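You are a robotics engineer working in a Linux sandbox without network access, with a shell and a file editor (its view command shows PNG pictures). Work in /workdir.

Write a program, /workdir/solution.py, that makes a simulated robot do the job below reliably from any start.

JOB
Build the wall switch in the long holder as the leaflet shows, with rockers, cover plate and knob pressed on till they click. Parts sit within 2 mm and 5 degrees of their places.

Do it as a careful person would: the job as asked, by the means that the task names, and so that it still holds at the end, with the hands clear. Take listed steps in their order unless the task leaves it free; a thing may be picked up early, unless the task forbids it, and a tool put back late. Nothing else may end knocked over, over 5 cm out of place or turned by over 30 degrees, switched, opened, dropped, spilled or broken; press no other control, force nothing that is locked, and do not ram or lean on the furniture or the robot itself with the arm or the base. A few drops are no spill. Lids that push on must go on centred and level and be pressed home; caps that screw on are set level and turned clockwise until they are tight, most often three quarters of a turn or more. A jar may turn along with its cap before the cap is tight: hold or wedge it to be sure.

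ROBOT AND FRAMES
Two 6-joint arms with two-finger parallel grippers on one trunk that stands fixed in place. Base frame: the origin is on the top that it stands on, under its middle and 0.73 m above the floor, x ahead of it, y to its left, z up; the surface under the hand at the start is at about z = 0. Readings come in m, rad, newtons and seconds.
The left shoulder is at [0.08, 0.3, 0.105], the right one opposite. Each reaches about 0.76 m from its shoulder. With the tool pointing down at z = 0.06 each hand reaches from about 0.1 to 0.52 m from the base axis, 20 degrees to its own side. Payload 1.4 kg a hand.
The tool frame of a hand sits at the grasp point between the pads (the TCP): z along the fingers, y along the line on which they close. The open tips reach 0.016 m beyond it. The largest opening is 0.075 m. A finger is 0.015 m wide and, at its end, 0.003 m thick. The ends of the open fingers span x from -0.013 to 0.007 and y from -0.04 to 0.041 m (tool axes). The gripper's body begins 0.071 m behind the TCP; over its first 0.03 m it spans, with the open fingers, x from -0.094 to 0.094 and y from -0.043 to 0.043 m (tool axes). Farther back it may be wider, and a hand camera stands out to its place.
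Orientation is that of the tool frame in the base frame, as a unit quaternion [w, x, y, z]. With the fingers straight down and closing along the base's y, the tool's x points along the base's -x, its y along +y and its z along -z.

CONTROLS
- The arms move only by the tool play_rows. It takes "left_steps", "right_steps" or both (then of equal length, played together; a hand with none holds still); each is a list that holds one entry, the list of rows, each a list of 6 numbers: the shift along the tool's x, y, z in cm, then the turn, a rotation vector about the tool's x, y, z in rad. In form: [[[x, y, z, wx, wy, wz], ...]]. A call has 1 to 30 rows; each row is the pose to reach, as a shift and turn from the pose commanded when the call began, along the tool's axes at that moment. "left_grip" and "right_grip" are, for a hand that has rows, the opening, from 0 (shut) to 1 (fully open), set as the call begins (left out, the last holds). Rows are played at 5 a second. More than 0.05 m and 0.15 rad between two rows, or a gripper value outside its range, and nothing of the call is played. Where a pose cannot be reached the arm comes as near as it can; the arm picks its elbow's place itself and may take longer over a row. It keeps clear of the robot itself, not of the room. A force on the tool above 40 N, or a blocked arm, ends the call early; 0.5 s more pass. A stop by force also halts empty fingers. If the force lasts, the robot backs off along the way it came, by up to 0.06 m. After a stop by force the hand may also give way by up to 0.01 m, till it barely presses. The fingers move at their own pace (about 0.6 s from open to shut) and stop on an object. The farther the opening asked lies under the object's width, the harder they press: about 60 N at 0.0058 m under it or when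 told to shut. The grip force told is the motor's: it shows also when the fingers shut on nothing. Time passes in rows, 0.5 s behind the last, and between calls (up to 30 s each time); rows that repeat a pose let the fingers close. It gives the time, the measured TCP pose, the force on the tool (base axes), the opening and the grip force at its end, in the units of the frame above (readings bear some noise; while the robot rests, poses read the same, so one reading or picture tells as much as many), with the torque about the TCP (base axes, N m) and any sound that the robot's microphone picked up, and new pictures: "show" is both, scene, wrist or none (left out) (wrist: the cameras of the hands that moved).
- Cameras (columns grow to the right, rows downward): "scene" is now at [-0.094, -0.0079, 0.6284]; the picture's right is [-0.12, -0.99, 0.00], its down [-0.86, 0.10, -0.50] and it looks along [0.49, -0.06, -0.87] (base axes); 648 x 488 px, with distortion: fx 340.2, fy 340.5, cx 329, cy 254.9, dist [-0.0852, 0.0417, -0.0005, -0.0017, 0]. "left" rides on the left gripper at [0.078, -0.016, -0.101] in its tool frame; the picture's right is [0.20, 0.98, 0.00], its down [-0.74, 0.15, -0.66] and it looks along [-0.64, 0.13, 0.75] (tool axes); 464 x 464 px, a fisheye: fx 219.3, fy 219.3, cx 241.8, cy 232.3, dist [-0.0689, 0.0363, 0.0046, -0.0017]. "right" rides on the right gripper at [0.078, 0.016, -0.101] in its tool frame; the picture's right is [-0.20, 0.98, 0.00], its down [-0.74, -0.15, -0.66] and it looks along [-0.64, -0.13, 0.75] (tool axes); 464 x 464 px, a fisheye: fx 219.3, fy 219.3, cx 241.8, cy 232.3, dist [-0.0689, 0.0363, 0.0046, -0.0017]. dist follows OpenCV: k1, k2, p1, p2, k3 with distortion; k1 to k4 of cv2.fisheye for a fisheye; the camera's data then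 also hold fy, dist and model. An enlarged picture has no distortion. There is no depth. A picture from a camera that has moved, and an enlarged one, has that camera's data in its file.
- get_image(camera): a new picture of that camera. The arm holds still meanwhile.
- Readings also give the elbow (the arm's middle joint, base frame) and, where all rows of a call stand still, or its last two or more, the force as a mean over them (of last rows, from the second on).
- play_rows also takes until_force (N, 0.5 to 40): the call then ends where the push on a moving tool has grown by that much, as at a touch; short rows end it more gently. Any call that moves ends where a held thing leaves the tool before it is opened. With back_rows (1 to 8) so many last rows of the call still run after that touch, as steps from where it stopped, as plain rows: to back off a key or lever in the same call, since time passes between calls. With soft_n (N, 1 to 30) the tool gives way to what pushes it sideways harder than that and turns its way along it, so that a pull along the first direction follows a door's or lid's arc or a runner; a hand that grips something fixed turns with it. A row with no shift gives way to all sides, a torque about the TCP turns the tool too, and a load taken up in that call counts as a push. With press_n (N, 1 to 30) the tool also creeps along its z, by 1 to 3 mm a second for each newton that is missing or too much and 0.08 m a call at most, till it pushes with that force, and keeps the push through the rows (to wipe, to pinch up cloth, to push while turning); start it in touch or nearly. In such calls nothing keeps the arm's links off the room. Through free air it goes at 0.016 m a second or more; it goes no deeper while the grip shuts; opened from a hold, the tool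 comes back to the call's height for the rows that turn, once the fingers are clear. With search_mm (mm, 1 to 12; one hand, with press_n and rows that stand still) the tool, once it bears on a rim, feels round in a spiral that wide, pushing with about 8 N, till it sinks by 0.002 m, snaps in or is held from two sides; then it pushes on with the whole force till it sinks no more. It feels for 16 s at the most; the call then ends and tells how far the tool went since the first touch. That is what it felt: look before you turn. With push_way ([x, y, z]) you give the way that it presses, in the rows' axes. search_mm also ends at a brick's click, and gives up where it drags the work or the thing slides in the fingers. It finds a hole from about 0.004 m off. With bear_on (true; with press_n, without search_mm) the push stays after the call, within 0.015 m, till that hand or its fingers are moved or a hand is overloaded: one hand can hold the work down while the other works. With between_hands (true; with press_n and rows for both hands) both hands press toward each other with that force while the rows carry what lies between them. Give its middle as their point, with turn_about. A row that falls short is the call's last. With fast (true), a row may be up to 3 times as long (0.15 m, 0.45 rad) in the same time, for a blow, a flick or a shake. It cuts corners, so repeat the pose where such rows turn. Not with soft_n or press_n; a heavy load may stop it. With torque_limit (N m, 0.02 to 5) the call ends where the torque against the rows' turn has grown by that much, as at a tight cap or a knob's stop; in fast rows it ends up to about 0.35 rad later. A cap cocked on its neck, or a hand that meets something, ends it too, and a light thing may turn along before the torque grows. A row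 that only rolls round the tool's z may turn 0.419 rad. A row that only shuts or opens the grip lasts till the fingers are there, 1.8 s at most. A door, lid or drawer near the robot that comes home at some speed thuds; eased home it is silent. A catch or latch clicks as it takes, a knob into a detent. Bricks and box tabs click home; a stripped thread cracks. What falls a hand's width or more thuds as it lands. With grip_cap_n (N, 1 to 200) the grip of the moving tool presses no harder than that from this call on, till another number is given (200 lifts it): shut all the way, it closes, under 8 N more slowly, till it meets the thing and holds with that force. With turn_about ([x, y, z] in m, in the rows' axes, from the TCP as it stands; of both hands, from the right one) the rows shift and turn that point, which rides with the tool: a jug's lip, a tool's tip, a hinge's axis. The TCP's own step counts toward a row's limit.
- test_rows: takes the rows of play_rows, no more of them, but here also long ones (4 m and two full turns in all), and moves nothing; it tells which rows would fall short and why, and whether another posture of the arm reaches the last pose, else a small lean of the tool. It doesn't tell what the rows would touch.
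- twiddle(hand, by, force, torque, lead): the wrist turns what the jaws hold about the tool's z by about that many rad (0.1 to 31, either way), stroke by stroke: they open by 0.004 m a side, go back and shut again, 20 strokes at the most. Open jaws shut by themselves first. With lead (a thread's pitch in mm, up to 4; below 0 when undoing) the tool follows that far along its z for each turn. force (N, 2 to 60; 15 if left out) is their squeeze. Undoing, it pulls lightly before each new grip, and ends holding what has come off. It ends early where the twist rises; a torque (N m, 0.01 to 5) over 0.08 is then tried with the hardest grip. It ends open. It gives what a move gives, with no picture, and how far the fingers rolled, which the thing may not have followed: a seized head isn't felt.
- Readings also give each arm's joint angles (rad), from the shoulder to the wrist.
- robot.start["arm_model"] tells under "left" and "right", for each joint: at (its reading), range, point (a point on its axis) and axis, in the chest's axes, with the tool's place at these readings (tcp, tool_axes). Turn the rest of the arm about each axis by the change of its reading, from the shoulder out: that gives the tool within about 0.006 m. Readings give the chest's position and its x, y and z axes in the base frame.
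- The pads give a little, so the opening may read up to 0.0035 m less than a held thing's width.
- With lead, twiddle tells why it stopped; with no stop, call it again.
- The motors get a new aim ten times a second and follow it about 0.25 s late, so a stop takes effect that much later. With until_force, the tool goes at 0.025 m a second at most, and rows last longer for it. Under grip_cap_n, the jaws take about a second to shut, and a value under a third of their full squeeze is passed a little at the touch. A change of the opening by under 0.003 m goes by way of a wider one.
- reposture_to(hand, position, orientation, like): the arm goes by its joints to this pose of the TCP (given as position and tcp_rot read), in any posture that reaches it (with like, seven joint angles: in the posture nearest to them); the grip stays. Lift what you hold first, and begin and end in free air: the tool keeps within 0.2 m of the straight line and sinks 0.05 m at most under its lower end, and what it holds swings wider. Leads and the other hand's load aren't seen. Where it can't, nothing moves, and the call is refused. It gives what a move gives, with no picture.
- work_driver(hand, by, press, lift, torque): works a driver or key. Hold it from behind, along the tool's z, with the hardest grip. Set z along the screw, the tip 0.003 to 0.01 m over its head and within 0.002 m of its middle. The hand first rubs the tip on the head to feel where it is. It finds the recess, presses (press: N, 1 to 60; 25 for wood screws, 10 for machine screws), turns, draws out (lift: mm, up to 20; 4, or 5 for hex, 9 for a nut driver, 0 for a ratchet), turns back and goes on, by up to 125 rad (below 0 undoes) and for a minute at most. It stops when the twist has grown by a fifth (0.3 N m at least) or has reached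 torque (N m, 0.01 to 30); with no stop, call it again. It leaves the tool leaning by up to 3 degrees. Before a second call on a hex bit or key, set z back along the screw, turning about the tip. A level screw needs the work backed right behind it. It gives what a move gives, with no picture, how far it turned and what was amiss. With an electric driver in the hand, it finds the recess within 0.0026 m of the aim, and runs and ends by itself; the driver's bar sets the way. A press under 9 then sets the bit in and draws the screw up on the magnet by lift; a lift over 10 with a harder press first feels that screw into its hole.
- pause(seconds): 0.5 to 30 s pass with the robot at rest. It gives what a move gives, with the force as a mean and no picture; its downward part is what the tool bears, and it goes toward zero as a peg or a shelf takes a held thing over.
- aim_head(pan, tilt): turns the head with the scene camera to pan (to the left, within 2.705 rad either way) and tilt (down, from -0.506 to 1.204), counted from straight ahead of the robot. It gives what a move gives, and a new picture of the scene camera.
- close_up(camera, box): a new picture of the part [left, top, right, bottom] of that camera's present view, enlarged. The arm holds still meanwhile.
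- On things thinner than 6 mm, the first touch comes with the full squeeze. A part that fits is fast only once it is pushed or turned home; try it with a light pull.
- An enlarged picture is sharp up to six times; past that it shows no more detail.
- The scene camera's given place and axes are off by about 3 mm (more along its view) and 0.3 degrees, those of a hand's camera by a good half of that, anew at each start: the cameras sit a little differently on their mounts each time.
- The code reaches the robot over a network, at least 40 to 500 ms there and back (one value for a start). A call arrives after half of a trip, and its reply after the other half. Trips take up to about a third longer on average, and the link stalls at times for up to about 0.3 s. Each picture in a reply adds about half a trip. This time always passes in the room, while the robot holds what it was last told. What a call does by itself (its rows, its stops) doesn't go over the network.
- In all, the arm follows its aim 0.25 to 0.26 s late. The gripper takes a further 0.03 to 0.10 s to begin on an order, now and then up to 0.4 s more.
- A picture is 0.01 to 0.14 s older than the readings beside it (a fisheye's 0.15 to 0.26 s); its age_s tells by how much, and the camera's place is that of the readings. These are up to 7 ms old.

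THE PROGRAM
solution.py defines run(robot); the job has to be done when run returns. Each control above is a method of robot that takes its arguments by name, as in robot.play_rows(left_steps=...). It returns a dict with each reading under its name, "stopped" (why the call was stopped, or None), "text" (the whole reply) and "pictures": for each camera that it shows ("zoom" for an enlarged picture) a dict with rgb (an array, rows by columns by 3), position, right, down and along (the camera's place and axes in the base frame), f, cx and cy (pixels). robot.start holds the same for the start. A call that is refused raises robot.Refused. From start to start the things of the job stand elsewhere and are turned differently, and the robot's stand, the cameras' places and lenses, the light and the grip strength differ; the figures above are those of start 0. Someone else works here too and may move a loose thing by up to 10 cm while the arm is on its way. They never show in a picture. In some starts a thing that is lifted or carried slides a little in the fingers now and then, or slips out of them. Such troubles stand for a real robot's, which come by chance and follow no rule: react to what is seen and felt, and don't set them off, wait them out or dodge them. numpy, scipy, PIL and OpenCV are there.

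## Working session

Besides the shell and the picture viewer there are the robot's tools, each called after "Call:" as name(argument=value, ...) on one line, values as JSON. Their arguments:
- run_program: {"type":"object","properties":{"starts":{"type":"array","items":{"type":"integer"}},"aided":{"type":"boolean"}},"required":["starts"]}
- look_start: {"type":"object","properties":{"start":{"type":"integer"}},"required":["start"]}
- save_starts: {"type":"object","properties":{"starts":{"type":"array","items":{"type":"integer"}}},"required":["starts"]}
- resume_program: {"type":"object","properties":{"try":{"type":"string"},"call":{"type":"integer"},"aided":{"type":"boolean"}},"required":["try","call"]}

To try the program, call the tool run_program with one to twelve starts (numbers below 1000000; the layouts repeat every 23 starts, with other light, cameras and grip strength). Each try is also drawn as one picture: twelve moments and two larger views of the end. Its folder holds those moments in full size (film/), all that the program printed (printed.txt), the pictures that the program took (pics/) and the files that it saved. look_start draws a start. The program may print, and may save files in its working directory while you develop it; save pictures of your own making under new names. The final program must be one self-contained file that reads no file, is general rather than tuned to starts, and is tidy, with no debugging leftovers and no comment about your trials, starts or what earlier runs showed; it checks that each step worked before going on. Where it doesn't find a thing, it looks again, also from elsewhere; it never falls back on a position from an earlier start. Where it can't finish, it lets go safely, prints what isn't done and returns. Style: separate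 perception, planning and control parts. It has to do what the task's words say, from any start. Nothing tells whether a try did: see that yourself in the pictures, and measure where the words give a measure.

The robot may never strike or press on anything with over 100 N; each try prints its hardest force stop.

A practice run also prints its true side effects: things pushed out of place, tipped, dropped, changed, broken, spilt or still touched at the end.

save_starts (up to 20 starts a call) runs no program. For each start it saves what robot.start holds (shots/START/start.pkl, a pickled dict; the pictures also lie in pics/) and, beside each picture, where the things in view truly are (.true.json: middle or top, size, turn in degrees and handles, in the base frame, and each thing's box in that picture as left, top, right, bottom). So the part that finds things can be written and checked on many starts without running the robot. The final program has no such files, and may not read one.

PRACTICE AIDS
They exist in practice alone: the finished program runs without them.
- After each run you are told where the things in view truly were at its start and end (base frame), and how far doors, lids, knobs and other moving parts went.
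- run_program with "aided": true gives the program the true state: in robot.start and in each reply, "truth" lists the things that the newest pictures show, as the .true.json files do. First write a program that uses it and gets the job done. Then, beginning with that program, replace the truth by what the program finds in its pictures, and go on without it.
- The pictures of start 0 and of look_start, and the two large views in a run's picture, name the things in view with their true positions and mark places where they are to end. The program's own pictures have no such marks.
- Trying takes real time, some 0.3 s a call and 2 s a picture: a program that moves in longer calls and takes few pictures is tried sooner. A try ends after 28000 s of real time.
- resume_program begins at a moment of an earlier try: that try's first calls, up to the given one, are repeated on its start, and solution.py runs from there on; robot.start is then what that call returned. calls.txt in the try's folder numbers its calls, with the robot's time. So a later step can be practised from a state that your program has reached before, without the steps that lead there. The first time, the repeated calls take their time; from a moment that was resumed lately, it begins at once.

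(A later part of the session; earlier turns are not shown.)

```bash
cd /workdir; cat src/00_head.py src/10_geometry.py src/20_shape.py src/25_kit.py src/27_hand.py
```

```text
"""Builds the wall switch in its holder, in the order that the leaflet shows.

The file has five parts: geometry, the kit's shapes, perception, planning and control.
Every part is located by fitting its edges to camera pictures.  The arms' own readings
are a few degrees off, so each hand is steered by what its camera sees.
Lengths are in metres unless a name or a docstring says millimetres; angles are in radians.
"""
import functools
import itertools
import re
from contextlib import contextmanager, suppress
from dataclasses import astuple, dataclass, field, replace

import cv2
import numpy as np
from scipy import fft
from scipy.spatial import ConvexHull, KDTree
from scipy.spatial.distance import cdist
from scipy.spatial.transform import Rotation

MM = 0.001
DEG = np.pi / 180
UP = np.array([0.0, 0.0, 1.0])
HANDS = ("left", "right")


class Setback(Exception):
    """A step did not work out and may be tried again."""
# ======================================================================================
# Geometry
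# ======================================================================================

def rigid(turn=(0, 0, 0), shift=(0, 0, 0)):
    """A 4 x 4 pose from a rotation (vector or matrix) and a position."""
    turn = np.asarray(turn, float)
    pose = np.eye(4)
    pose[:3, :3] = turn if turn.ndim == 2 else cv2.Rodrigues(turn)[0]
    pose[:3, 3] = shift
    return pose


def flat(x=0.0, y=0.0, z=0.0, yaw=0.0):
    """A level pose."""
    return rigid((0, 0, yaw), (x, y, z))


def inverse(pose):
    return rigid(pose[:3, :3].T, -pose[:3, :3].T @ pose[:3, 3])


def carry(pose, points):
    """Points given in a pose's axes, in the axes that the pose is given in."""
    return np.asarray(points, float) @ pose[:3, :3].T + pose[:3, 3]


def turn_of(pose):
    return Rotation.from_matrix(pose[:3, :3]).as_rotvec()


def offset_of(pose):
    """Shift and rotation vector of a pose, as six numbers."""
    return np.concatenate([pose[:3, 3], turn_of(pose)])


def nudged(pose, offset):
    """A pose moved by six numbers along and about its own axes."""
    return pose @ rigid(offset[3:], offset[:3])


def raised(pose, height):
    return flat(z=height) @ pose


def raised_to(pose, level):
    return raised(pose, max(0.0, level - pose[2, 3]))


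def yaw_of(pose):
    return np.arctan2(pose[1, 0], pose[0, 0])


def tilt_of(pose):
    return np.arccos(np.clip(pose[2, 2], -1, 1))


def apart(first, second):
    """Level distance between two poses."""
    return np.linalg.norm(first[:2, 3] - second[:2, 3])


def wrapped(angle, period=2 * np.pi):
    return (angle + period / 2) % period - period / 2


def unit(vectors):
    vectors = np.asarray(vectors, float)
    return vectors / (np.linalg.norm(vectors, axis=-1, keepdims=True) + 1e-12)


def swung(start, end):
    """The least turn that takes one direction to another, as a pose."""
    axis = np.cross(start, end)
    return rigid(unit(axis) * np.arctan2(np.linalg.norm(axis), np.dot(start, end)))


def steps_between(first, last, length, angle):
    """Evenly spaced poses after the first up to the last, no farther apart than given."""
    turn = turn_of(inverse(first) @ last)
    shift = last[:3, 3] - first[:3, 3]
    count = max(1, int(np.ceil(max(np.linalg.norm(shift) / length, np.linalg.norm(turn) / angle))))
    return [rigid(first[:3, :3] @ rigid(turn * k / count)[:3, :3], first[:3, 3] + shift * k / count)
            for k in range(1, count + 1)]


def box_corners(low, high):
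    return np.array(list(itertools.product(*zip(low, high))), float)


class Solid:
    """A convex body, kept as its corners and its bounding planes."""

    def __init__(self, corners, planes=None):
        self.corners = np.asarray(corners, float)
        if planes is None:
            planes = np.unique(ConvexHull(self.corners).equations.round(7), axis=0)
        self.planes = planes

    def moved(self, pose):
        return Solid(carry(pose, self.corners), self.planes @ inverse(pose))

    def grown(self, margin):
        return Solid(self.corners, self.planes - (0, 0, 0, margin))

    def hides(self, eye, points, margin=0.0):
        """Which of the points the body, grown by a margin, hides from the eye."""
        at_eye = self.planes[:, :3] @ eye + self.planes[:, 3] - margin
        rate = (points - eye) @ self.planes[:, :3].T
        crossing = -at_eye / np.where(np.abs(rate) < 1e-12, 1e-12, rate)
        enter = np.where(rate <= -1e-12, crossing, 0.0).max(axis=1)
        leave = np.where(rate > -1e-12, crossing, 1.0).min(axis=1)
        return np.maximum(enter, 0.0) < np.minimum(leave, 1.0)


def balls_of(points, radius):
    """Points with a radius as a fourth column."""
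    return np.insert(np.asarray(points, float).reshape(-1, 3), 3, radius, axis=1)


class Obstacles:
    """Several solids, measured against in one go."""

    def __init__(self, solids):
        self.planes = np.concatenate([solid.planes for solid in solids])
        self.starts = np.cumsum([0] + [len(solid.planes) for solid in solids[:-1]])

    def clearance(self, balls):
        """A lower bound of the least gap between the balls and the solids."""
        gaps = np.maximum.reduceat(self.planes[:, :3] @ balls[:, :3].T + self.planes[:, 3:], self.starts)
        return (gaps.min(axis=0) - balls[:, 3]).min()
# ======================================================================================
# The kit's shapes
# ======================================================================================

class Shape:
    """A thing's edges as sample points, and the solids that it fills.  Drawn in millimetres.

    A sample has a place, a direction, the normals of the two faces that meet there, the
    radius that rounds them off, a weight and, inside a pocket, the mouth it is seen through.
    """

    NO_MOUTH = (0, 0, 0, 0, 0)

    def __init__(self, pitch):
        self.pitch = pitch
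        self.rows = []
        self.solids = []
        self._table = None

    def sample(self, place, direction, first, second, radius=0.0, weight=1.0, mouth=NO_MOUTH):
        first, second = unit(first), unit(second)
        axis = np.asarray(place, float) - radius * (first + second) / (1 + first @ second)
        self.rows.append([*axis * MM, *unit(direction), *first, *second, radius * MM, weight,
                          *np.multiply(mouth, MM)])

    def line(self, start, end, first=UP, second=UP, **style):
        start, end = np.asarray(start, float), np.asarray(end, float)
        count = self.count(np.linalg.norm(end - start))
        for share in (np.arange(count) + 0.5) / count:
            self.sample(start + share * (end - start), end - start, first, second, **style)
        return self

    def count(self, length):
        return max(1, int(round(length / self.pitch)))

    def outline(self, size, z, middle=(0, 0), trim=0.5, face=1, wall=0, **style):
        """Four sides of a level rectangle; face: up or down; wall: outward, inward or none."""
        for axis, sign in itertools.product((0, 1), (-1, 1)):
            out, along = sign * np.eye(3)[axis], np.eye(3)[1 - axis]
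            centre = np.array([*middle, z]) + out * size[axis] / 2
            half = along * (size[1 - axis] / 2 - trim)
            first = face * UP if face else wall * out
            self.line(centre - half, centre + half, first, wall * out if wall else first, **style)
        return self

    def circle(self, diameter, z, middle=(0, 0), slopes=(0, 0), **style):
        """A level circle; the slopes tell by how many degrees its two faces look outward rather than up."""
        for angle in np.linspace(0, 2 * np.pi, self.count(np.pi * diameter), endpoint=False):
            out = np.array([np.cos(angle), np.sin(angle), 0.0])
            self.sample(np.array([*middle, z]) + out * diameter / 2, np.cross(UP, out),
                        *(np.cos(slope * DEG) * UP + np.sin(slope * DEG) * out for slope in slopes), **style)
        return self

    def posts(self, size, low, high, corner):
        """The four upright, rounded edges of a block."""
        for sx, sy in itertools.product((-1, 1), repeat=2):
            x, y = sx * size[0] / 2, sy * size[1] / 2
            self.line((x, y, low + 0.5), (x, y, high - 0.5), (sx, 0, 0), (0, sy, 0), radius=corner)
        return self

    def fill(self, size, low, high, middle=(0, 0)):
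        corners = box_corners((-size[0] / 2, -size[1] / 2, low), (size[0] / 2, size[1] / 2, high))
        self.solids.append(Solid((corners + (*middle, 0)) * MM))
        return self

    def block(self, size, height, corner, bevel):
        self.outline(size, height, trim=corner, wall=1, radius=bevel)
        self.outline(size, 0, trim=corner, face=-1, wall=1, radius=bevel, weight=0.5)
        return self.posts(size, 0, height, corner)

    def pocket(self, size, top, floor, middle=(0, 0), bevel=0.0, floor_weight=0.3):
        mouth = (*middle, top, size[0] / 2, size[1] / 2)
        self.outline(size, top, middle, trim=1.0, wall=-1, radius=bevel)
        return self.outline(size, floor, middle, trim=1.0, face=0, wall=-1, weight=floor_weight, mouth=mouth)

    @property
    def table(self):
        if self._table is None:
            self._table = np.array(self.rows)
        return self._table

    def seen_from(self, eye):
        """Places, directions and weights of the samples; the weight is 0 where one can't be seen."""
        table = self.table
        axis, direction, first, second = (table[:, k:k + 3] for k in (0, 3, 6, 9))
        radius, weight, mouth = table[:, 12], table[:, 13], table[:, 14:]
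        ray = unit(eye - axis)
        facing = ((first * ray).sum(1) > 0.02).astype(int) + ((second * ray).sum(1) > 0.02)
        crest = unit(first + second)
        rim = unit(np.cross(direction, ray))
        rim *= np.sign((rim * crest).sum(1))[:, None]
        places = axis + radius[:, None] * np.where(facing[:, None] == 2, crest, rim)
        soft = (facing == 2) & (radius > 0.9 * MM)
        at_mouth = places + ray * ((mouth[:, 2] - places[:, 2]) / np.maximum(ray[:, 2], 1e-3))[:, None]
        sunk = (mouth[:, 3] > 0) & ((np.abs(at_mouth[:, :2] - mouth[:, :2]) > mouth[:, 3:]).any(1) | (ray[:, 2] < 0))
        slant = np.linalg.norm(np.cross(direction, ray), axis=1)
        return places, direction, weight * slant * ((facing > 0) & ~soft & ~sunk)


class Group:
    """Several shapes at fixed poses, seen as one; they may hide each other."""

    def __init__(self, members):
        self.members = list(members)
        self.owned = [[solid.moved(pose) for solid in shape.solids] for shape, pose, _ in self.members]
        self.solids = [solid for solids in self.owned for solid in solids]

    def seen_from(self, eye):
        parts = []
        for index, (shape, pose, trust) in enumerate(self.members):
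            places, directions, weights = shape.seen_from(carry(inverse(pose), eye))
            places, weights = carry(pose, places), weights * trust
            for other, solids in enumerate(self.owned):
                for solid in solids if other != index else ():
                    weights = weights * ~solid.hides(eye, places, 0.1 * MM)
            parts.append((places, directions @ pose[:3, :3].T, weights))
        return tuple(np.concatenate(column) for column in zip(*parts))
BAY_PITCH = 25.0


def holder_shape():
    size, top = (174.9, 95.1), 15.7
    shape = Shape(2.5).block(size, top, 5.6, 0.2).fill(size, 0, top - 5)
    shape.pocket((127.3, 54.9), top, 11)
    for sx, sy in itertools.product((-1, 1), repeat=2):
        shape.circle(6.8, top + 0.5, (sx * 79.6, sy * 40.6), weight=0.5)
    front = (0, -1, 0)
    label = [(x, -47.6, z) for x, z in ((-40.1, 3.2), (40.1, 3.2), (40.1, 11.9), (-40.1, 11.9))]
    for start, end in zip(label, label[1:] + label[:1]):
        shape.line(start, end, front, front, weight=0.5)
    return shape


def frame_shape():
    shape = Shape(2.0).block((126, 54), 12, 3.3, 0.2).fill((126, 54), 0, 12)
    for bay in range(4):
        shape.pocket((22.75, 40.75), 12, 3, ((bay - 1.5) * BAY_PITCH, 0), floor_weight=0.15)
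    for side in (-1, 1):
        shape.circle(4.2, 12, (side * 56, 0))
    return shape


def body_shape():
    shape = Shape(1.0).block((22, 40), 19, 1.5, 0.4).fill((22, 40), 0, 19)
    return shape.pocket((13.8, 28.8), 19, 14, bevel=0.45)


def dimmer_shape():
    housing = Shape(1.0).block((22, 40), 19, 1.5, 0.4).fill((22, 40), 0, 19)
    shaft = Shape(1.0).posts((5.9, 5.9), 19, 27.5, 2.95).circle(5.9, 28.8, slopes=(0, 90), radius=1.4, weight=0.5)
    return Group([(housing, np.eye(4), 1.0), (shaft.fill((6, 6), 19, 29), np.eye(4), 1.0)])


def slider_shape():
    shape = Shape(0.8).block((12.9, 28), 10.4, 0.8, 0.25).fill((13, 28), 0, 10.6)
    shape.outline((6.9, 26.1), 10.5)
    for side in (-1, 1):
        shape.circle(4.9, 11, (0, side * 8.45), weight=0.5)
    return shape


def rocker_shape():
    size, half_x, half_y, crest, dip = (23.2, 40), 11.3, 19.75, 12.45, 9.25
    shape = Shape(1.0).posts(size, 0, 8, 1.0).fill(size, 0, 12)
    shape.outline(size, 0, trim=1, face=-1, wall=1, radius=0.4, weight=0.5)
    shape.outline((14.5, 29.65), 0, trim=1, face=-1, weight=0.5)
    shape.line((-half_x, 0, dip), (half_x, 0, dip), weight=0.6)
    for sy in (-1, 1):
        slope = (0, sy * (dip - crest), half_y)
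        shape.line((-half_x, sy * half_y, crest), (half_x, sy * half_y, crest), slope, (0, sy, 0), radius=0.2)
        for sx in (-1, 1):
            shape.line((sx * half_x, 0, dip), (sx * half_x, sy * half_y, crest), slope, (sx, 0, 0), radius=0.2)
    return shape


def cover_shape():
    shape = Shape(2.0).block((140, 60), 7.5, 5.3, 0.6)
    for side in (-1, 1):
        shape.fill((140, 9), 0, 8, (0, side * 25.5)).fill((20, 42), 0, 8, (side * 60, 0))
    return shape.pocket((100.1, 41.9), 7.5, 0.3, bevel=0.4)


def knob_shape():
    shape = Shape(0.8).posts((21.1, 21.1), 0, 11, 10.55).fill((20, 20), 0, 15).circle(15.0, 15.3)
    shape.circle(21.0, 12.3, slopes=(61, 90), radius=1.0).circle(17.7, 15.3, slopes=(0, 61), radius=1.0)
    return shape.circle(20.7, 0, slopes=(180, 90), radius=0.3, weight=0.7).circle(6.5, 0, slopes=(180, 180), weight=0.5)


def leaflet_shape():
    """The leaning board with its grid of steps; the origin is the middle of its lower edge."""
    lean = rigid((60 * DEG, 0, 0), (0, 0, 3))
    face = lean[:3, 2]
    shape = Shape(8.0)
    upright = [((x, 0), (x, 302)) for x in (-210, 210)] + [((x, 9), (x, 271)) for x in (-201, -67, 67, 201)]
    level = [((-210, y), (210, y)) for y in (0, 302)] + [((-201, y), (201, y)) for y in (95.5, 183, 271)]
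    for start, end in upright + level:
        shape.line(carry(lean, (*start, 0)), carry(lean, (*end, 0)), face, face)
    profile = ((-3, 0), (-3, 6), (148, 266), (156, 266), (190, 0))
    shape.solids.append(Solid(np.array([(x, y, z) for x in (-210, 210) for y, z in profile]) * MM))
    return shape


@dataclass(frozen=True)
class Tint:
    """The ranges of a colour: the logarithms of red over green and of red over blue, and green itself."""
    red: tuple = (-0.15, 0.22)
    warmth: tuple = (-0.3, 0.5)
    green: tuple = (0, 300)

    def fits(self, colour):
        red, green, blue = colour
        values = np.log(red / green), np.log(red / blue), green
        return all(low <= value <= high for value, (low, high) in zip(values, astuple(self)))


@dataclass(frozen=True, eq=False, repr=False)
class Kind:
    """A kind of part.  Its origin is the middle of its underside and it is fitted gripped across its y."""
    name: str
    shape: Shape
    size_mm: tuple
    face_mm: float          # height of the top face
    patch_mm: tuple         # (x from, x to, y from, y to): where, mirrored, the top shows its colour
    tint: Tint
    tips_mm: float = 0.0    # how high above its underside the fingertips end
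    entry_mm: float = 0.0   # how far above its seat it first meets what guides it
    clicks: bool = False
    round: bool = False
    righted: object = None          # of a part that lies tipped: its kind after a quarter turn back about y
    righted_axes: object = None     # the pose of that kind's axes in this one's

    @property
    def upright(self):
        return self.righted.upright if self.righted else self

    @property
    def upright_axes(self):
        return self.righted_axes @ self.righted.upright_axes if self.righted else np.eye(4)

    @property
    def size(self):
        return np.array(self.size_mm) * MM

    @property
    def radius(self):
        return np.hypot(*self.size[:2]) / 2

    @property
    def large(self):
        return self.radius > 50 * MM

    @property
    def corners(self):
        return box_corners(self.size * (-0.5, -0.5, 0), self.size * (0.5, 0.5, 1))

    def solids(self, pose):
        return [solid.moved(pose) for solid in self.shape.solids]


def tipped(kind, yaw=0.0):
    """The kind that a part is when it is turned by a yaw and then falls over by a quarter turn about y."""
    turn = rigid((0, np.pi / 2, 0)) @ flat(yaw=yaw)
    corners = carry(turn, kind.corners)
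    middle = carry(turn, kind.shape.solids[0].corners.mean(axis=0))
    axes = flat(*-middle[:2], -corners[:, 2].min()) @ turn
    return replace(kind, shape=Group([(kind.shape, axes, 1.0)]), size_mm=np.ptp(corners, axis=0) / MM,
                   tips_mm=max(2.5, (middle[2] - corners[:, 2].min()) / MM - 4),
                   round=kind.upright.round and not kind.round, righted=kind, righted_axes=axes)


@functools.cache
def stances(kind):
    """The ways in which a part may come to lie: upright, on its side, upside down, on its end."""
    side = tipped(kind)
    return [kind] if kind.large else [kind, side, tipped(side)] + ([] if kind.round else [tipped(kind, np.pi / 2)])


GREY, WHITE, DARK = Tint(), Tint(warmth=(-0.18, 0.5), green=(85, 300)), Tint((-0.25, 0.35), (-0.5, 0.7), (0, 150))
BLUE, RED = Tint((-1.5, 0.08), (-3, -0.05)), Tint((0.25, 3), (0.1, 3))
OCHRE, BRASS = Tint((-0.06, 0.45), (0.1, 1.4)), Tint((-0.08, 0.7), (-0.05, 3))
# For the colour of a part's top: the colour of the part as a whole, from any side.
BULK_TINTS = {GREY: Tint((-0.25, 0.3), (-0.4, 0.55)), WHITE: Tint((-0.2, 0.25), (-0.3, 0.5), (65, 300)), DARK: DARK,
              BLUE: Tint((-1.5, -0.08), (-3, -0.3)), RED: Tint((0.2, 3), (0.1, 3)),
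              OCHRE: Tint((-0.08, 0.3), (0.17, 0.9)), BRASS: Tint((-0.28, 0.7), (-0.25, 3))}

HOLDER = Kind("holder", holder_shape(), (175, 95, 16), 15.7, (0, 70, 32, 44), GREY)
FRAME = Kind("switch frame", frame_shape(), (126, 54, 12), 12, (0, 58, 22, 25.5), GREY, 6, 5)
BODY = Kind("switch body", body_shape(), (22, 40, 19), 19, (0, 9, 16, 18.5), BLUE, 11, 9)
DIMMER = Kind("dimmer module", dimmer_shape(), (22, 40, 29), 19, (0, 9, 10, 18), OCHRE, 11, 9)
SLIDER = Kind("contact slider", slider_shape(), (13, 28, 11), 10.4, (0, 2, 0, 4.5), BRASS, 5.5, 5)
RED_ROCKER = Kind("red rocker", rocker_shape(), (23.2, 40, 12.4), 11, (0, 9, 3, 17), RED, 3, 6, True)
WHITE_ROCKER = Kind("white rocker", RED_ROCKER.shape, (23.2, 40, 12.4), 11, (0, 9, 3, 17), WHITE, 3, 6, True)
COVER = Kind("cover plate", cover_shape(), (140, 60, 8), 7.5, (53, 66, 0, 26), WHITE, 1.5, 19.5, True)
KNOB = Kind("dimmer knob", knob_shape(), (21, 20.5, 15.3), 13, (6.2, 6.8, 6.2, 6.8), DARK, 4, 9, True, True)
LEAFLET = leaflet_shape()
TIP = 16 * MM
WIDEST = 75 * MM
FINGER_FRONT = 7.3
# Along a finger, in millimetres of the tool's axes: z, x of its slanted back, its thickness.
FINGER_PROFILE = ((16, -5, 2.6), (0, -20, 6.5), (-25, -40, 15), (-43, -60, 24), (-56, -94, 30), (-72, -94, 30))


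def finger_sections(opening, side):
    """The four corners of each cross-section of one finger, in the tool's axes."""
    return np.array([[(x, side * (opening / MM / 2 + out), z) for x in (FINGER_FRONT, back) for out in (0, thick)]
                     for z, back, thick in FINGER_PROFILE]) * MM


FINGER_SOLIDS = {side: [Solid(finger_sections(0, side)[rows].reshape(-1, 3)) for rows in ([0, 1], [1, 2, 3], [3, 4, 5])]
                 for side in (-1, 1)}
PALM = Solid(box_corners((-94, -55, -110), (10, 55, -66)) * MM)


def hand_solids(opening):
    return [PALM] + [solid.moved(flat(y=side * opening / 2))
                     for side, solids in FINGER_SOLIDS.items() for solid in solids]


def between_pads(hold):
    """A part's pose in the tool's axes as the pads leave it: in the middle between them, and square to them."""
    axes = hold[:3, :3].T
    across = max([*axes, *-axes], key=lambda axis: axis[1])
    turn = rigid(np.cross(across, (0, 1, 0)))[:3, :3] @ hold[:3, :3]
    return rigid(turn, hold[:3, 3] * (1, 0, 1))


def finger_skin():
    """Points spread over the outside and the edges of a shut finger on the tool's +y side."""
    sections = finger_sections(0, 1)
    levels = np.vstack([np.linspace(low, high, count, endpoint=False)
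                        for low, high, count in zip(sections, sections[1:], (4, 4, 5, 3, 1))])
    outside = np.linspace(levels[:, 1], levels[:, 3], 4).reshape(-1, 3)
    return np.vstack([outside, levels[:, 0], levels[:, 2]])


FINGER_SKIN = finger_skin()
PALM_SKIN = np.array(list(itertools.product(np.linspace(-94, 10, 5), np.linspace(-50, 50, 5), (-66, -88, -110)))) * MM
WRIST_BALLS = balls_of([(-0.044, 0, z) for z in (-0.11, -0.145, -0.18)], 0.038)


def hand_balls(opening, camera, load=()):
    """The hand, its camera and the points of a load as balls in the tool's axes."""
    finger = FINGER_SKIN + (0, opening / 2, 0)
    points = np.vstack([finger, finger * (1, -1, 1), PALM_SKIN, np.reshape(load, (-1, 3))])
    return np.vstack([balls_of(points, 0), WRIST_BALLS, balls_of(camera + (0, 0, -0.014), 0.027)])


def fingers_shape(opening):
    """The fingers' outline as the hand's own camera sees it, in the tool's axes."""
    shape = Shape(0.6)
    front, end = (1, 0, 0), (0, 0, 1)
    for side in (-1, 1):
        def at(x, out, z):
            return x, side * (opening / MM / 2 + out), z
        inner = (0, -side, 0)
        shape.line(at(FINGER_FRONT, 0.5, 16), at(FINGER_FRONT, 2.0, 16), front, end, radius=1.5, weight=4)
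        shape.line(at(FINGER_FRONT, 3.13, 14), at(FINGER_FRONT, 5.59, 0), front, (0, side, 0))
        shape.line(at(FINGER_FRONT, 6.46, -8), at(FINGER_FRONT, 11.66, -22), front, (0, side, 0.3), weight=0.5)
        shape.line(at(5, 0.23, 16), at(-3, 0.24, 16), end, inner)
        shape.line(at(-8, 0.24, 13), at(-26, 0.77, -7), (-1, 0, 1), inner, weight=0.5)
    return shape
```

```bash
cd /workdir; cat src/50_kinematics.py src/55_steps.py src/57_plan.py
```

```text
# ======================================================================================
# Planning
# ======================================================================================

def downward(x, y, z, heading):
    """A tool pose with the fingers straight down and the camera's side toward a heading."""
    return flat(x, y, z, heading) @ rigid((np.pi, 0, 0))


class Linkage:
    """An arm's kinematics: a turning foot, three pitch joints, a wrist swing and a roll."""

    JOINTS = [0, 1, 3, 4, 5, 6]
    MOTOR_OFFSET = 0.068    # the middle of the swing joint's motor stands out so far from the wrist

    def __init__(self, model, chest):
        self.rest = np.array(model["at"])[self.JOINTS]
        self.limits = np.array(model["range"])[self.JOINTS]
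        self.points = carry(chest, np.array(model["point"])[self.JOINTS])
        self.axes = unit(np.array(model["axis"])[self.JOINTS]) @ chest[:3, :3].T
        axes = Rotation.from_matrix(np.array(model["tool_axes"])).as_matrix()
        tools = [chest @ rigid(turn, model["tcp"]) for turn in (axes, axes.T)]
        self.tool = max(tools, key=lambda tool: abs(tool[:3, 2] @ self.axes[5]))
        self.foot, shoulder, elbow, knuckle = self.points[:4]
        wrist = self.points[5] + self.axes[5] * ((self.points[4] - self.points[5]) @ self.axes[5])
        self.wrist_in_tool = carry(inverse(self.tool), wrist)
        self.points[4] = wrist + self.MOTOR_OFFSET * unit(self.points[4] - wrist)
        self.shoulder = np.array([np.linalg.norm((shoulder - self.foot)[:2]), shoulder[2]])
        self.lengths = np.linalg.norm(np.diff([shoulder, elbow, knuckle, wrist], axis=0), axis=1)
        self.side = np.sign(self.axes[0, 2])
        self.zero = np.zeros(6)
        self.zero = self.rest - self.angles_for(self.tool)

    def forward(self, angles):
        """The tool's pose, and a point on and the direction of each joint's axis."""
        motion, points, axes = np.eye(4), [], []
        for point, axis, change in zip(self.points, self.axes, angles - self.rest):
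            points.append(carry(motion, point))
            axes.append(motion[:3, :3] @ axis)
            turn = rigid(axis * change)[:3, :3]
            motion = motion @ rigid(turn, point - turn @ point)
        return motion @ self.tool, np.array(points), np.array(axes)

    def rates(self, angles):
        """How the tool moves, along and about its own axes, with each joint."""
        tool, points, axes = self.forward(angles)
        return np.vstack([(np.cross(axes, tool[:3, 3] - points) @ tool[:3, :3]).T, (axes @ tool[:3, :3]).T])

    def angles_for(self, tool):
        """The elbow-up joint angles for a tool pose, or None where the arm is too short."""
        wrist = carry(tool, self.wrist_in_tool)
        out = wrist - self.foot
        bearing = np.arctan2(out[1], out[0])
        x_axis, _, z_axis = (flat(yaw=-bearing) @ tool)[:3, :3].T
        pitch = np.pi + np.arctan2(-z_axis[0], -z_axis[2])
        swing_axis = np.array([np.cos(pitch), 0, -np.sin(pitch)])
        roll = np.arctan2(np.linalg.det([swing_axis, x_axis, z_axis]), swing_axis @ x_axis)
        upper, fore, neck = self.lengths
        span = (np.hypot(*out[:2]), wrist[2]) - self.shoulder - neck * np.array([np.sin(pitch), np.cos(pitch)])
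        cosine = (span @ span - upper ** 2 - fore ** 2) / (2 * upper * fore)
        if abs(cosine) > 1:
            return None
        bend = np.arccos(cosine)
        lean = np.arctan2(*span) - np.arctan2(fore * np.sin(bend), upper + fore * cosine)
        return self.zero + (self.side * bearing, lean, bend, pitch - lean - bend,
                            -self.side * np.arcsin(z_axis[1]), self.side * roll)

    def slack(self, tool):
        """How far the tightest joint stays from its end, or the elbow from straight; negative if beyond."""
        angles = self.angles_for(tool)
        if angles is None:
            return -1.0
        return min((angles - self.limits[:, 0]).min(), (self.limits[:, 1] - angles).min(),
                   0.5 * (angles[2] - self.zero[2] - 0.2))

    def eased(self, tool):
        """A tool pose, leant in or out as little as keeps the joints off their ends."""
        axis = np.cross(UP, unit((tool[:3, 3] - self.foot) * (1, 1, 0)))
        leant = (rigid(rigid(axis * lean * DEG)[:3, :3] @ tool[:3, :3], tool[:3, 3])
                 for lean in sorted(range(-45, 46), key=abs))
        return next((pose for pose in leant if self.slack(pose) > 0.005), tool)
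@dataclass(eq=False)
class Seat:
    """One step of the leaflet: a kind of part, and its place on the part that takes it."""
    kind: Kind
    base: object                # the seat of the part that takes it
    x_mm: float
    z_mm: float
    pose: np.ndarray = None     # where the part sits, once it is in

    @property
    def place(self):
        return self.base.pose @ flat(self.x_mm * MM, 0, self.z_mm * MM)

    @property
    def stack(self):
        """The seats from the holder up to this one."""
        return (self.base.stack if self.base else []) + [self]


def is_home(miss):
    """Whether a part that is six numbers off its place counts as sitting in it."""
    return np.abs(miss[:3]).max() < 1.6 * MM and np.abs(miss[3:]).max() < 4 * DEG


def leaflet_steps(holder_pose):
    """The holder and then the thirteen parts in the leaflet's order; x runs right as seen from the label."""
    holder = Seat(HOLDER, None, 0, 0, holder_pose)
    frame = Seat(FRAME, holder, 0, 11)
    modules = [Seat(kind, frame, (bay - 1.5) * BAY_PITCH, 3) for bay, kind in enumerate((BODY, BODY, BODY, DIMMER))]
    sliders = [Seat(SLIDER, body, 0, 14) for body in modules[:3]]
    rockers = [Seat(kind, slider, 0, 5) for kind, slider in zip((RED_ROCKER, WHITE_ROCKER, WHITE_ROCKER), sliders)]
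    return [holder, frame, *modules, *sliders, *rockers, Seat(COVER, frame, 0, 12), Seat(KNOB, modules[3], 0, 20)]


class Bench:
    """What is known to stand on the bench.  Its constants are in the holder's axes."""

    WORK_AREA = np.array([(-0.46, -0.34), (0.45, 0.28)])
    KEEP_OUT = {"wall": ((-2, 0.42, -1), (2, 1, 2)), "sill": ((-0.16, 0.36, 0.18), (2, 1, 0.34)),
                "shelf": ((-2, -2, -1), (-0.64, 1, 2)), "other kit": ((0.53, -0.2, 0), (2, 1, 0.11)),
                "other leaflet": ((0.5, 0.19, 0), (2, 1, 0.28))}

    def __init__(self, holder, leaflet):
        self.holder, self.leaflet = holder, leaflet
        self.seats = leaflet_steps(holder)
        self.loose = []
        self.furniture = [Solid(box_corners(*box)).moved(holder) for box in self.KEEP_OUT.values()]
        self.board = LEAFLET.solids[0].moved(leaflet)

    @property
    def filled(self):
        return [seat for seat in self.seats if seat.pose is not None]

    @property
    def empty(self):
        return [seat for seat in self.seats if seat.pose is None]

    @property
    def things(self):
        return self.loose + self.filled

    @property
    def assembly(self):
        """The solids of the holder and of the parts in it."""
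        return [solid for seat in self.filled for solid in seat.kind.solids(seat.pose)]

    @property
    def missing(self):
        """The kinds of which fewer parts have been found than are still to be fitted."""
        needed, found = [seat.kind for seat in self.empty], [part.kind.upright for part in self.loose]
        return [kind for kind in dict.fromkeys(needed) if found.count(kind) < needed.count(kind)]

    def stock(self, kind):
        """The loose parts of a kind to choose from: one that lies on the work, else the clearest sightings."""
        parts = sorted((part for part in self.loose if part.kind.upright is kind), key=lambda part: -part.support)
        return [part for part in parts if part.perched] or parts[:[s.kind for s in self.empty].count(kind)]

    def covers(self, point, margin=0.0):
        """Whether a point lies in the work area, grown by a margin."""
        spot = carry(inverse(self.holder), (*point[:2], 0))[:2]
        return (spot > self.WORK_AREA[0] - margin).all() and (spot < self.WORK_AREA[1] + margin).all()

    def note(self, sightings):
        """Takes in parts that were seen; they replace what was thought to lie there."""
        taken = Obstacles([self.board, *HOLDER.solids(self.holder)])
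        fresh = [part for part in distinct(sightings) if self.covers(part.pose[:3, 3])
                 and taken.clearance(balls_of([part.pose[:3, 3] + 5 * MM * UP], 0)) > 0]
        for old, new in itertools.product(self.loose, fresh):
            if old.kind is new.kind and apart(old.pose, new.pose) < 10 * MM:
                new.failed_grasps = old.failed_grasps
        self.loose = fresh + [old for old in self.loose if not any(overlap(old, new) for new in fresh)]

    @contextmanager
    def lacking(self, part):
        """The bench as if a loose part had been taken away."""
        self.loose.remove(part)
        try:
            yield
        finally:
            self.loose.append(part)

    def solids(self, without=()):
        """Everything that an arm has to keep clear of, but for the given parts and seats."""
        things = [thing for thing in self.things if thing not in without]
        return [*self.furniture, self.board.grown(6 * MM),
                *(solid for thing in things for solid in thing.kind.solids(thing.pose))]
def grasp_of(kind, turn, lean=0.0, cant=0.0, along=0.0):
    """The tool's pose in a part's axes: turned, leaning toward the camera's side, canted aside, shifted along it."""
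    tips = kind.tips_mm * MM + 5 * MM * abs(np.sin(lean))
    tilt = rigid((cant, 0, 0)) @ rigid((0, -lean, 0))
    return flat(yaw=turn) @ downward(along, 0, tips, 0) @ tilt @ rigid(shift=(1.5 * MM, 0, -TIP))


def grasps_of(kind, turns, tilts, shares=(0,)):
    """Grasps, shifted by shares of the part's length, with their costs: upright ones in the middle cost least."""
    grasps = []
    for turn, (lean, cant), share in itertools.product(np.arange(12) * 30 * DEG if kind.round else turns, tilts, shares):
        length = kind.size[:2] @ np.abs([np.cos(turn), np.sin(turn)])
        cost = abs(lean) / (20 * DEG) + (lean / (18 * DEG)) ** 2 + abs(cant) / (5 * DEG) + 7 * abs(share)
        if share == 0 or length > 35 * MM:
            grasps.append((grasp_of(kind, turn, lean, cant, share * length), cost))
    return grasps


def lean_of(grasp):
    return np.arctan2(-grasp[2, 0], -grasp[2, 2])


def width_of(kind, grasp):
    return kind.size[np.argmax(np.abs(grasp[:3, 1]))]


def limb(start, end, radius):
    """A solid round a stretch."""
    rays = unit([ray for ray in itertools.product((-1, 0, 1), repeat=3) if np.count_nonzero(ray) == 2])
    return Solid(np.vstack([start + 1.25 * radius * rays, end + 1.25 * radius * rays]))


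@dataclass
class Leg:
    """One arm's errand: a part, how it is gripped, and its turn in its seat or else its spot on the bench."""
    arm: object
    part: Sighting
    grasp: np.ndarray
    opening: float
    cost: float
    turn: np.ndarray = None
    spot: np.ndarray = None


class Planner:
    """Chooses arms, grasps and routes."""

    TRAVEL_TIPS = 85 * MM
    MARGINS = np.array([(20, 20, 15), (12, 12, 9), (5, 5, 9), (2, 2, 2)]) * MM
    DETOURS = list(itertools.product((0, 0.35, 0.7), (0.38, 0.32, 0.27, 0.24, 0.21, 0.18), (0, 0.15)))
    FITTING_TILTS = np.array([(lean, 0) for lean in (0, 8, 16, 22)]) * DEG
    RELAY_TILTS = np.array(list(itertools.product((0, 12, -12, 22, -22, 32, -32, 42),
                                                  (0, 7, -7, 13, -13, 20, -20)))) * DEG
    RELAY_COST = 3.5
    LEANS = (-35 * DEG, 45 * DEG)    # beyond these the fingers' backs or the camera would meet the bench
    POLE = [limb(np.array([0.005, 0, -0.04]), np.array([0.005, 0, -0.02]), 0.06),
            limb(np.array([0.005, 0, 0]), np.array([-0.17, 0, 0.6]), 0.03),
            Solid(box_corners((-0.036, -0.036, 0), (0.036, 0.036, 0.115)))]
    FLOOR = Solid(box_corners((-2, -2, -1), (2, 2, -6 * MM)))

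    def __init__(self, bench, arms):
        self.bench, self.arms = bench, arms
        feet = [arm.linkage.foot * (1, 1, 0) for arm in arms]
        self.stand = [*self.POLE, *(Solid(foot + box_corners((-0.037, -0.104, -0.01), (0.037, 0.104, 0.071)))
                                    for foot in feet)]
        self.body = Obstacles(self.stand)
        self.rest_poses, self.resting = {}, {}
        for arm in arms:
            self.rest_poses[arm] = self.rest_pose(arm)
            self.resting[arm] = arm.limbs(arm.linkage.angles_for(self.rest_poses[arm]), 0.05)

    def obstacles(self, arm, without=(), also=()):
        others = [solid for other, solids in self.resting.items() if other is not arm for solid in solids]
        return Obstacles([*self.bench.solids(without), *others, *also])

    def gaps(self, arm, tool, opening, obstacles, load=()):
        """How far a hand with its load and forearm stays from its own upper arm, the stand and the obstacles."""
        angles = arm.linkage.angles_for(tool)
        if angles is None:
            return -np.ones(3)
        foot, shoulder, elbow, knuckle, motor = arm.linkage.forward(angles)[1][:5]
        hand = hand_balls(opening, arm.mount[:3, 3], load)
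        hand[:, :3] = carry(tool, hand[:, :3])
        balls = np.vstack([hand, balls_of(motor, 0.045), balls_of(np.linspace(elbow, knuckle, 5), 0.05)])
        upper_arm = np.vstack([np.linspace(foot * (1, 1, 0), shoulder, 4), np.linspace(shoulder, elbow, 8)])
        own = (cdist(hand[:, :3], upper_arm).min(axis=1) - hand[:, 3]).min() - 0.046
        return np.array([own, self.body.clearance(balls), obstacles.clearance(balls)])

    def strain(self, arm, tool, rise, opening, obstacles):
        """The cost of working at a tool pose and up to a rise above it; infinite where the arm cannot."""
        if arm.linkage.slack(tool) < -0.1:
            return np.inf
        read = arm.error.as_read(tool)
        slack = min(arm.linkage.slack(read), arm.linkage.slack(raised(read, rise)))
        if slack < 0.05 or (gaps := self.gaps(arm, tool, opening, obstacles)).min() < -1 * MM:
            return np.inf
        body = min(*gaps[:2], *self.gaps(arm, read, opening, obstacles)[:2],
                   *self.gaps(arm, self.aloft(arm, tool), opening, obstacles))
        if body < 1 * MM:
            return np.inf
        cramp = max(0.0, 1 - gaps[2] / (5 * MM), 1 - body / (18 * MM), 2 - body / (5 * MM))
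        return 15 * max(0.0, 0.18 - slack) + 4 * cramp

    def pickups(self, arm, part, grasps, count):
        """The few easiest legs that an arm can begin with one of these (grasp, cost), the easiest first."""
        obstacles = self.obstacles(arm, [part], [self.FLOOR])
        legs = []
        for grasp, cost in sorted(grasps, key=lambda pair: pair[1]):
            if sum(leg.cost <= cost for leg in legs) >= count:
                break
            cost += 4 * sum(side == arm.side and np.allclose(grasp, tried, atol=likeness)
                            for side, tried in part.failed_grasps for likeness in (0.01, 0.25))
            options = []
            for gap, extra in ((8 * MM, 0.0), (4.5 * MM, 1.0)):
                opening = min(WIDEST, width_of(part.kind, grasp) + 2 * gap)
                tips = carry(grasp, [(0, side * opening / 2, TIP) for side in (-1, 1)])
                scrapes = tips[:, 2].min() < 0.9 * MM or carry(part.pose, tips)[:, 2].min() < 0
                strain = np.inf if scrapes else self.strain(arm, part.pose @ grasp, 40 * MM, opening, obstacles)
                options.append(Leg(arm, part, grasp, opening, cost + extra + strain))
            legs.append(min(options, key=cost_of))
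        return sorted((leg for leg in legs if leg.cost < np.inf), key=cost_of)[:count]

    def seat_strain(self, leg, seat, grasp):
        """The cost of working at a seat with a grasp given in the seat's axes."""
        obstacles = self.obstacles(leg.arm, [leg.part, *self.bench.filled])
        return self.strain(leg.arm, seat.place @ grasp, (seat.kind.entry_mm + 32) * MM, leg.opening, obstacles)

    def fitting(self, arm, part, seat):
        """The easiest leg that takes a part straight to its seat, or None."""
        legs, grasps = [], grasps_of(part.kind, (0, np.pi), self.FITTING_TILTS)
        for leg, heading in itertools.product(self.pickups(arm, part, grasps, len(grasps)), (0, np.pi)):
            turn = flat(yaw=heading - yaw_of(leg.grasp))
            legs.append(replace(leg, turn=turn, cost=leg.cost + self.seat_strain(leg, seat, turn @ leg.grasp)))
        return min((leg for leg in legs if leg.cost < np.inf), key=cost_of, default=None)

    def righting(self, arm, part):
        """The easiest leg that takes a tipped part with the hand leaning so that it can turn it back, or None."""
        grasps = []
        for turn, lean in itertools.product((0, np.pi), np.linspace(*self.LEANS, 9)):
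            grasp = grasp_of(part.kind, turn, lean)
            needed = lean_of(inverse(part.kind.righted_axes) @ grasp)
            short = abs(needed - np.clip(needed, *self.LEANS))
            grasps += [(grasp, short / (12 * DEG))] if short < 30 * DEG else []
        return next(iter(self.pickups(arm, part, grasps, 1)), None)

    def onward(self, part, seat):
        """For each arm that has one, the leg that fits an upright part or turns a tipped one."""
        legs = [self.righting(arm, part) if part.kind.righted else self.fitting(arm, part, seat) for arm in self.arms]
        return [leg for leg in legs if leg]

    def free_spots(self, part, near):
        """Level poses with room for a part and the fingers, those nearest to a point first."""
        obstacles = self.obstacles(None, [part], self.stand)
        half = part.kind.size[:2] / 2
        footprint = [(x, y, 2 * MM) for x in np.linspace(-half[0], half[0], 9 if part.kind.large else 3)
                     for y in np.linspace(-half[1], half[1], 4)]
        spots = [spot for spot in itertools.product(np.arange(0.06, 0.55, 0.02), np.arange(-0.44, 0.45, 0.02))
                 if self.bench.covers(spot, -30 * MM - part.kind.radius)]
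        spots.sort(key=lambda spot: np.linalg.norm(spot - near[:2]))
        for room in (22 * MM, 12 * MM):
            for spot, yaw in itertools.product(spots, np.arange(12) * 30 * DEG):
                pose = flat(*spot, 0, yaw)
                if obstacles.clearance(balls_of(carry(pose, footprint), 0)) > room:
                    yield pose

    def setting_down(self, leg, spot):
        """A leg completed by setting its part down on a spot."""
        obstacles = self.obstacles(leg.arm, [leg.part], [self.FLOOR])
        strain = self.strain(leg.arm, spot @ leg.grasp, 40 * MM, leg.opening, obstacles)
        return replace(leg, spot=spot, cost=leg.cost + strain)

    def handy(self, arm):
        """A point that an arm reaches with ease."""
        return 0.55 * self.bench.holder[:3, 3] + 0.45 * arm.linkage.foot

    def parking_for(self, arm):
        """Where an arm can put down the part that it holds: level if the hand can lean so far, else on one edge."""
        part = Sighting(arm.held, arm.tool @ arm.hold, 1.0)
        spots = list(itertools.islice(self.free_spots(part, self.handy(arm)), 800))
        lean, tips = lean_of(inverse(arm.hold)), flat(z=TIP)
        for share in (1, 0.85, 0.5, 0):
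            short = lean - share * np.clip(lean, *self.LEANS)
            grasp = inverse(arm.hold) @ tips @ rigid((0, short, 0)) @ inverse(tips)
            leg = Leg(arm, part, grasp, min(WIDEST, arm.opening + 12 * MM), 0.0)
            leg = min((self.setting_down(replace(leg, cost=rank / 400), spot) for rank, spot in enumerate(spots)),
                      key=cost_of)
            if leg.cost < np.inf:
                place = leg.spot @ grasp @ arm.hold
                return raised(place, -carry(place, part.kind.corners)[:, 2].min())
        raise Setback(f"there is no room to put the {part.kind.name} down")

    def any_pickups(self, part):
        """The easiest legs that begin by taking a part with any grasp at all."""
        turns = np.arange(0, 360, 180 if part.kind.large else 90) * DEG
        grasps = grasps_of(part.kind, turns, self.RELAY_TILTS, (0, -0.3, 0.3))
        return [leg for arm in self.arms for leg in self.pickups(arm, part, grasps, 5)]

    def relay(self, part, seat):
        """The easiest leg that moves a part to a spot from which it can be fitted, or None."""
        pickups = self.any_pickups(part)
        between = np.mean([arm.linkage.foot for arm in self.arms], axis=0) + (0.17, 0, 0)
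        legs = []
        for spot in itertools.islice(self.free_spots(part, between), 1200 if pickups else 0):
            with self.bench.lacking(part):
                onward = min(map(cost_of, self.onward(Sighting(part.kind, spot, 1.0), seat)), default=np.inf)
            if onward < self.RELAY_COST:
                leg = min((self.setting_down(leg, spot) for leg in pickups), key=cost_of)
                if leg.cost < np.inf:
                    legs.append(replace(leg, cost=leg.cost + onward + self.RELAY_COST))
            if len(legs) >= 18:
                break
        return min(legs, key=cost_of, default=None)

    def clearing(self, part):
        """A leg that takes the nearest neighbour away from a part that is hemmed in, or None."""
        ball = balls_of(part.middle, part.kind.radius)
        gaps = {other: Obstacles(other.kind.solids(other.pose)).clearance(ball)
                for other in self.bench.loose if other is not part}
        for other in sorted((other for other in gaps if gaps[other] < 30 * MM), key=gaps.get):
            for leg in sorted(self.any_pickups(other), key=cost_of):
                spots = (spot for spot in self.free_spots(other, self.handy(leg.arm))
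                         if apart(spot, part.pose) > part.kind.radius + other.kind.radius + 40 * MM)
                legs = (self.setting_down(leg, spot) for spot in itertools.islice(spots, 800))
                if easy := next((done for done in legs if done.cost < leg.cost + 1), None):
                    return easy
        return None

    def next_leg(self, seat):
        """The leg that best brings a part nearer to a seat, or None."""
        parts = self.bench.stock(seat.kind)
        legs = [leg for part in parts for leg in self.onward(part, seat)]
        if all(leg.cost > self.RELAY_COST for leg in legs):
            legs += [leg for part in parts if (leg := self.relay(part, seat))]
        return min(legs or filter(None, map(self.clearing, parts)), key=cost_of, default=None)

    @staticmethod
    def drawn_in(arm, tool, radius, least=0.0):
        """A tool pose shifted till the wrist is within a radius of the arm's foot, and no nearer than the least."""
        out = (carry(tool, arm.linkage.wrist_in_tool) - arm.linkage.foot) * (1, 1, 0)
        return rigid(shift=unit(out) * min(max(np.linalg.norm(out), least), radius) - out) @ tool

    def aloft(self, arm, tool):
        """The pose at travelling height over a tool pose, drawn in where the arm is too short."""
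        tool = raised(tool, max(0.0, self.TRAVEL_TIPS - carry(tool, (0, 0, TIP))[2]))
        options = [tool, *(self.drawn_in(arm, tool, radius) for radius in np.arange(0.56, 0.36, -0.01))]
        return next((option for option in options if arm.slack(option) > 0.04), arm.linkage.eased(tool))

    @staticmethod
    def sweep(arm, first, last):
        """Tool poses after the first up to the last, with the joints turning evenly and the height held."""
        start, end = arm.linkage.angles_for(first), arm.linkage.angles_for(last)
        if start is None or end is None:
            return [last]
        poses = []
        for share in np.linspace(0, 1, int(np.abs(end - start).max() / 0.13) + 2)[1:-1]:
            tool = arm.linkage.forward(start + share * (end - start))[0]
            poses.append(raised(tool, first[2, 3] + share * (last[2, 3] - first[2, 3]) - tool[2, 3]))
        return poses + [last]

    def stations(self, arm, ends):
        """Poses by way of which a route may lead: its ends raised, drawn in and swung toward the front."""
        foot = rigid(shift=arm.linkage.foot)
        for (swing, radius, height), end in itertools.product(self.DETOURS, ends):
            x, y, _ = carry(inverse(foot) @ end, arm.linkage.wrist_in_tool)
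            inner = self.drawn_in(arm, raised_to(end, height), radius, least=0.25)
            yield arm.linkage.eased(foot @ flat(yaw=-swing * np.arctan2(y, x)) @ inverse(foot) @ inner)

    def route(self, arm, goal, margins):
        """Tool poses that lead up, across and down to a goal with a margin for each gap, or None.

        Where an end has less room than that, the route has to gain room as it leaves that end.
        """
        others = [solid for other in self.arms if other is not arm for solid in other.limbs(other.angles, 0.05)]
        obstacles = self.obstacles(arm, also=others)
        ends = self.aloft(arm, arm.tool), self.aloft(arm, goal)
        end_gaps = [self.gaps(arm, end, WIDEST, obstacles, arm.load) for end in ends]

        def clear(pose):
            near = [gaps - 2 * MM + margins * np.linalg.norm(pose[:3, 3] - end[:3, 3]) / (0.8, 0.16, 0.12)
                    for end, gaps in zip(ends, end_gaps)]
            return (self.gaps(arm, pose, WIDEST, obstacles, arm.load) > np.min([margins, *near], axis=0)).all()

        def reach(paths, station):
            onward = ((path, self.sweep(arm, path[-1], station)) for path in paths)
            return next((path + poses for path, poses in onward if all(map(clear, poses))), None)

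        trees = [[[end]] for end in ends]
        for station in filter(clear, itertools.chain(ends[1:], self.stations(arm, ends))):
            out, back = paths = [reach(tree, station) for tree in trees]
            if out and back:
                return [*out, *back[-2::-1], goal]
            for tree, path in zip(trees, paths):
                tree += [path] if path else []
        return None

    @staticmethod
    def high_pose(arm, bearing, radius, height):
        spot = arm.linkage.foot[:2] + radius * np.array([np.cos(bearing), np.sin(bearing)])
        return downward(*spot, height, bearing + np.pi)

    def attainable(self, arm, tools):
        """Those of these high poses that an arm can get to with room to spare."""
        obstacles = self.obstacles(arm)
        return (tool for tool in tools if arm.slack(tool) > 0.03
                and self.gaps(arm, tool, WIDEST, obstacles).min() > 14 * MM and self.route(arm, tool, self.MARGINS[1]))

    def lookouts(self, arm, bearings, radius):
        """High poses round an arm's foot; the bearings count in degrees, outward from straight ahead."""
        outward = DEG * np.sign(arm.linkage.foot[1])
        return self.attainable(arm, [self.high_pose(arm, bearing * outward, radius, 0.15) for bearing in bearings])

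    def facing(self, arm, point):
        """A high pose from which a hand's camera sees a point on the bench."""
        out = (point - arm.linkage.foot)[:2]
        bearing, radius = np.arctan2(out[1], out[0]), min(np.linalg.norm(out) + 0.03, 0.42)
        tools = [self.high_pose(arm, bearing + aside * DEG, radius - back, 0.11)
                 for aside in (0, -12, 12, -24, 24) for back in (0, 0.03, 0.06, 0.1, 0.15)]
        return next(self.attainable(arm, tools), arm.tool)

    def rest_pose(self, arm):
        """Where an arm waits, out of the other's way and of the scene camera's view."""
        wide = self.lookouts(arm, (80, 60, 100, 40, 20), 0.2)
        tucked = self.lookouts(arm, (80, 60, 40, 20, 10, 0, -10, -20, -30, -45), 0.125)
        return next(itertools.chain(wide, tucked), arm.tool)


def cost_of(leg):
    return leg.cost
```

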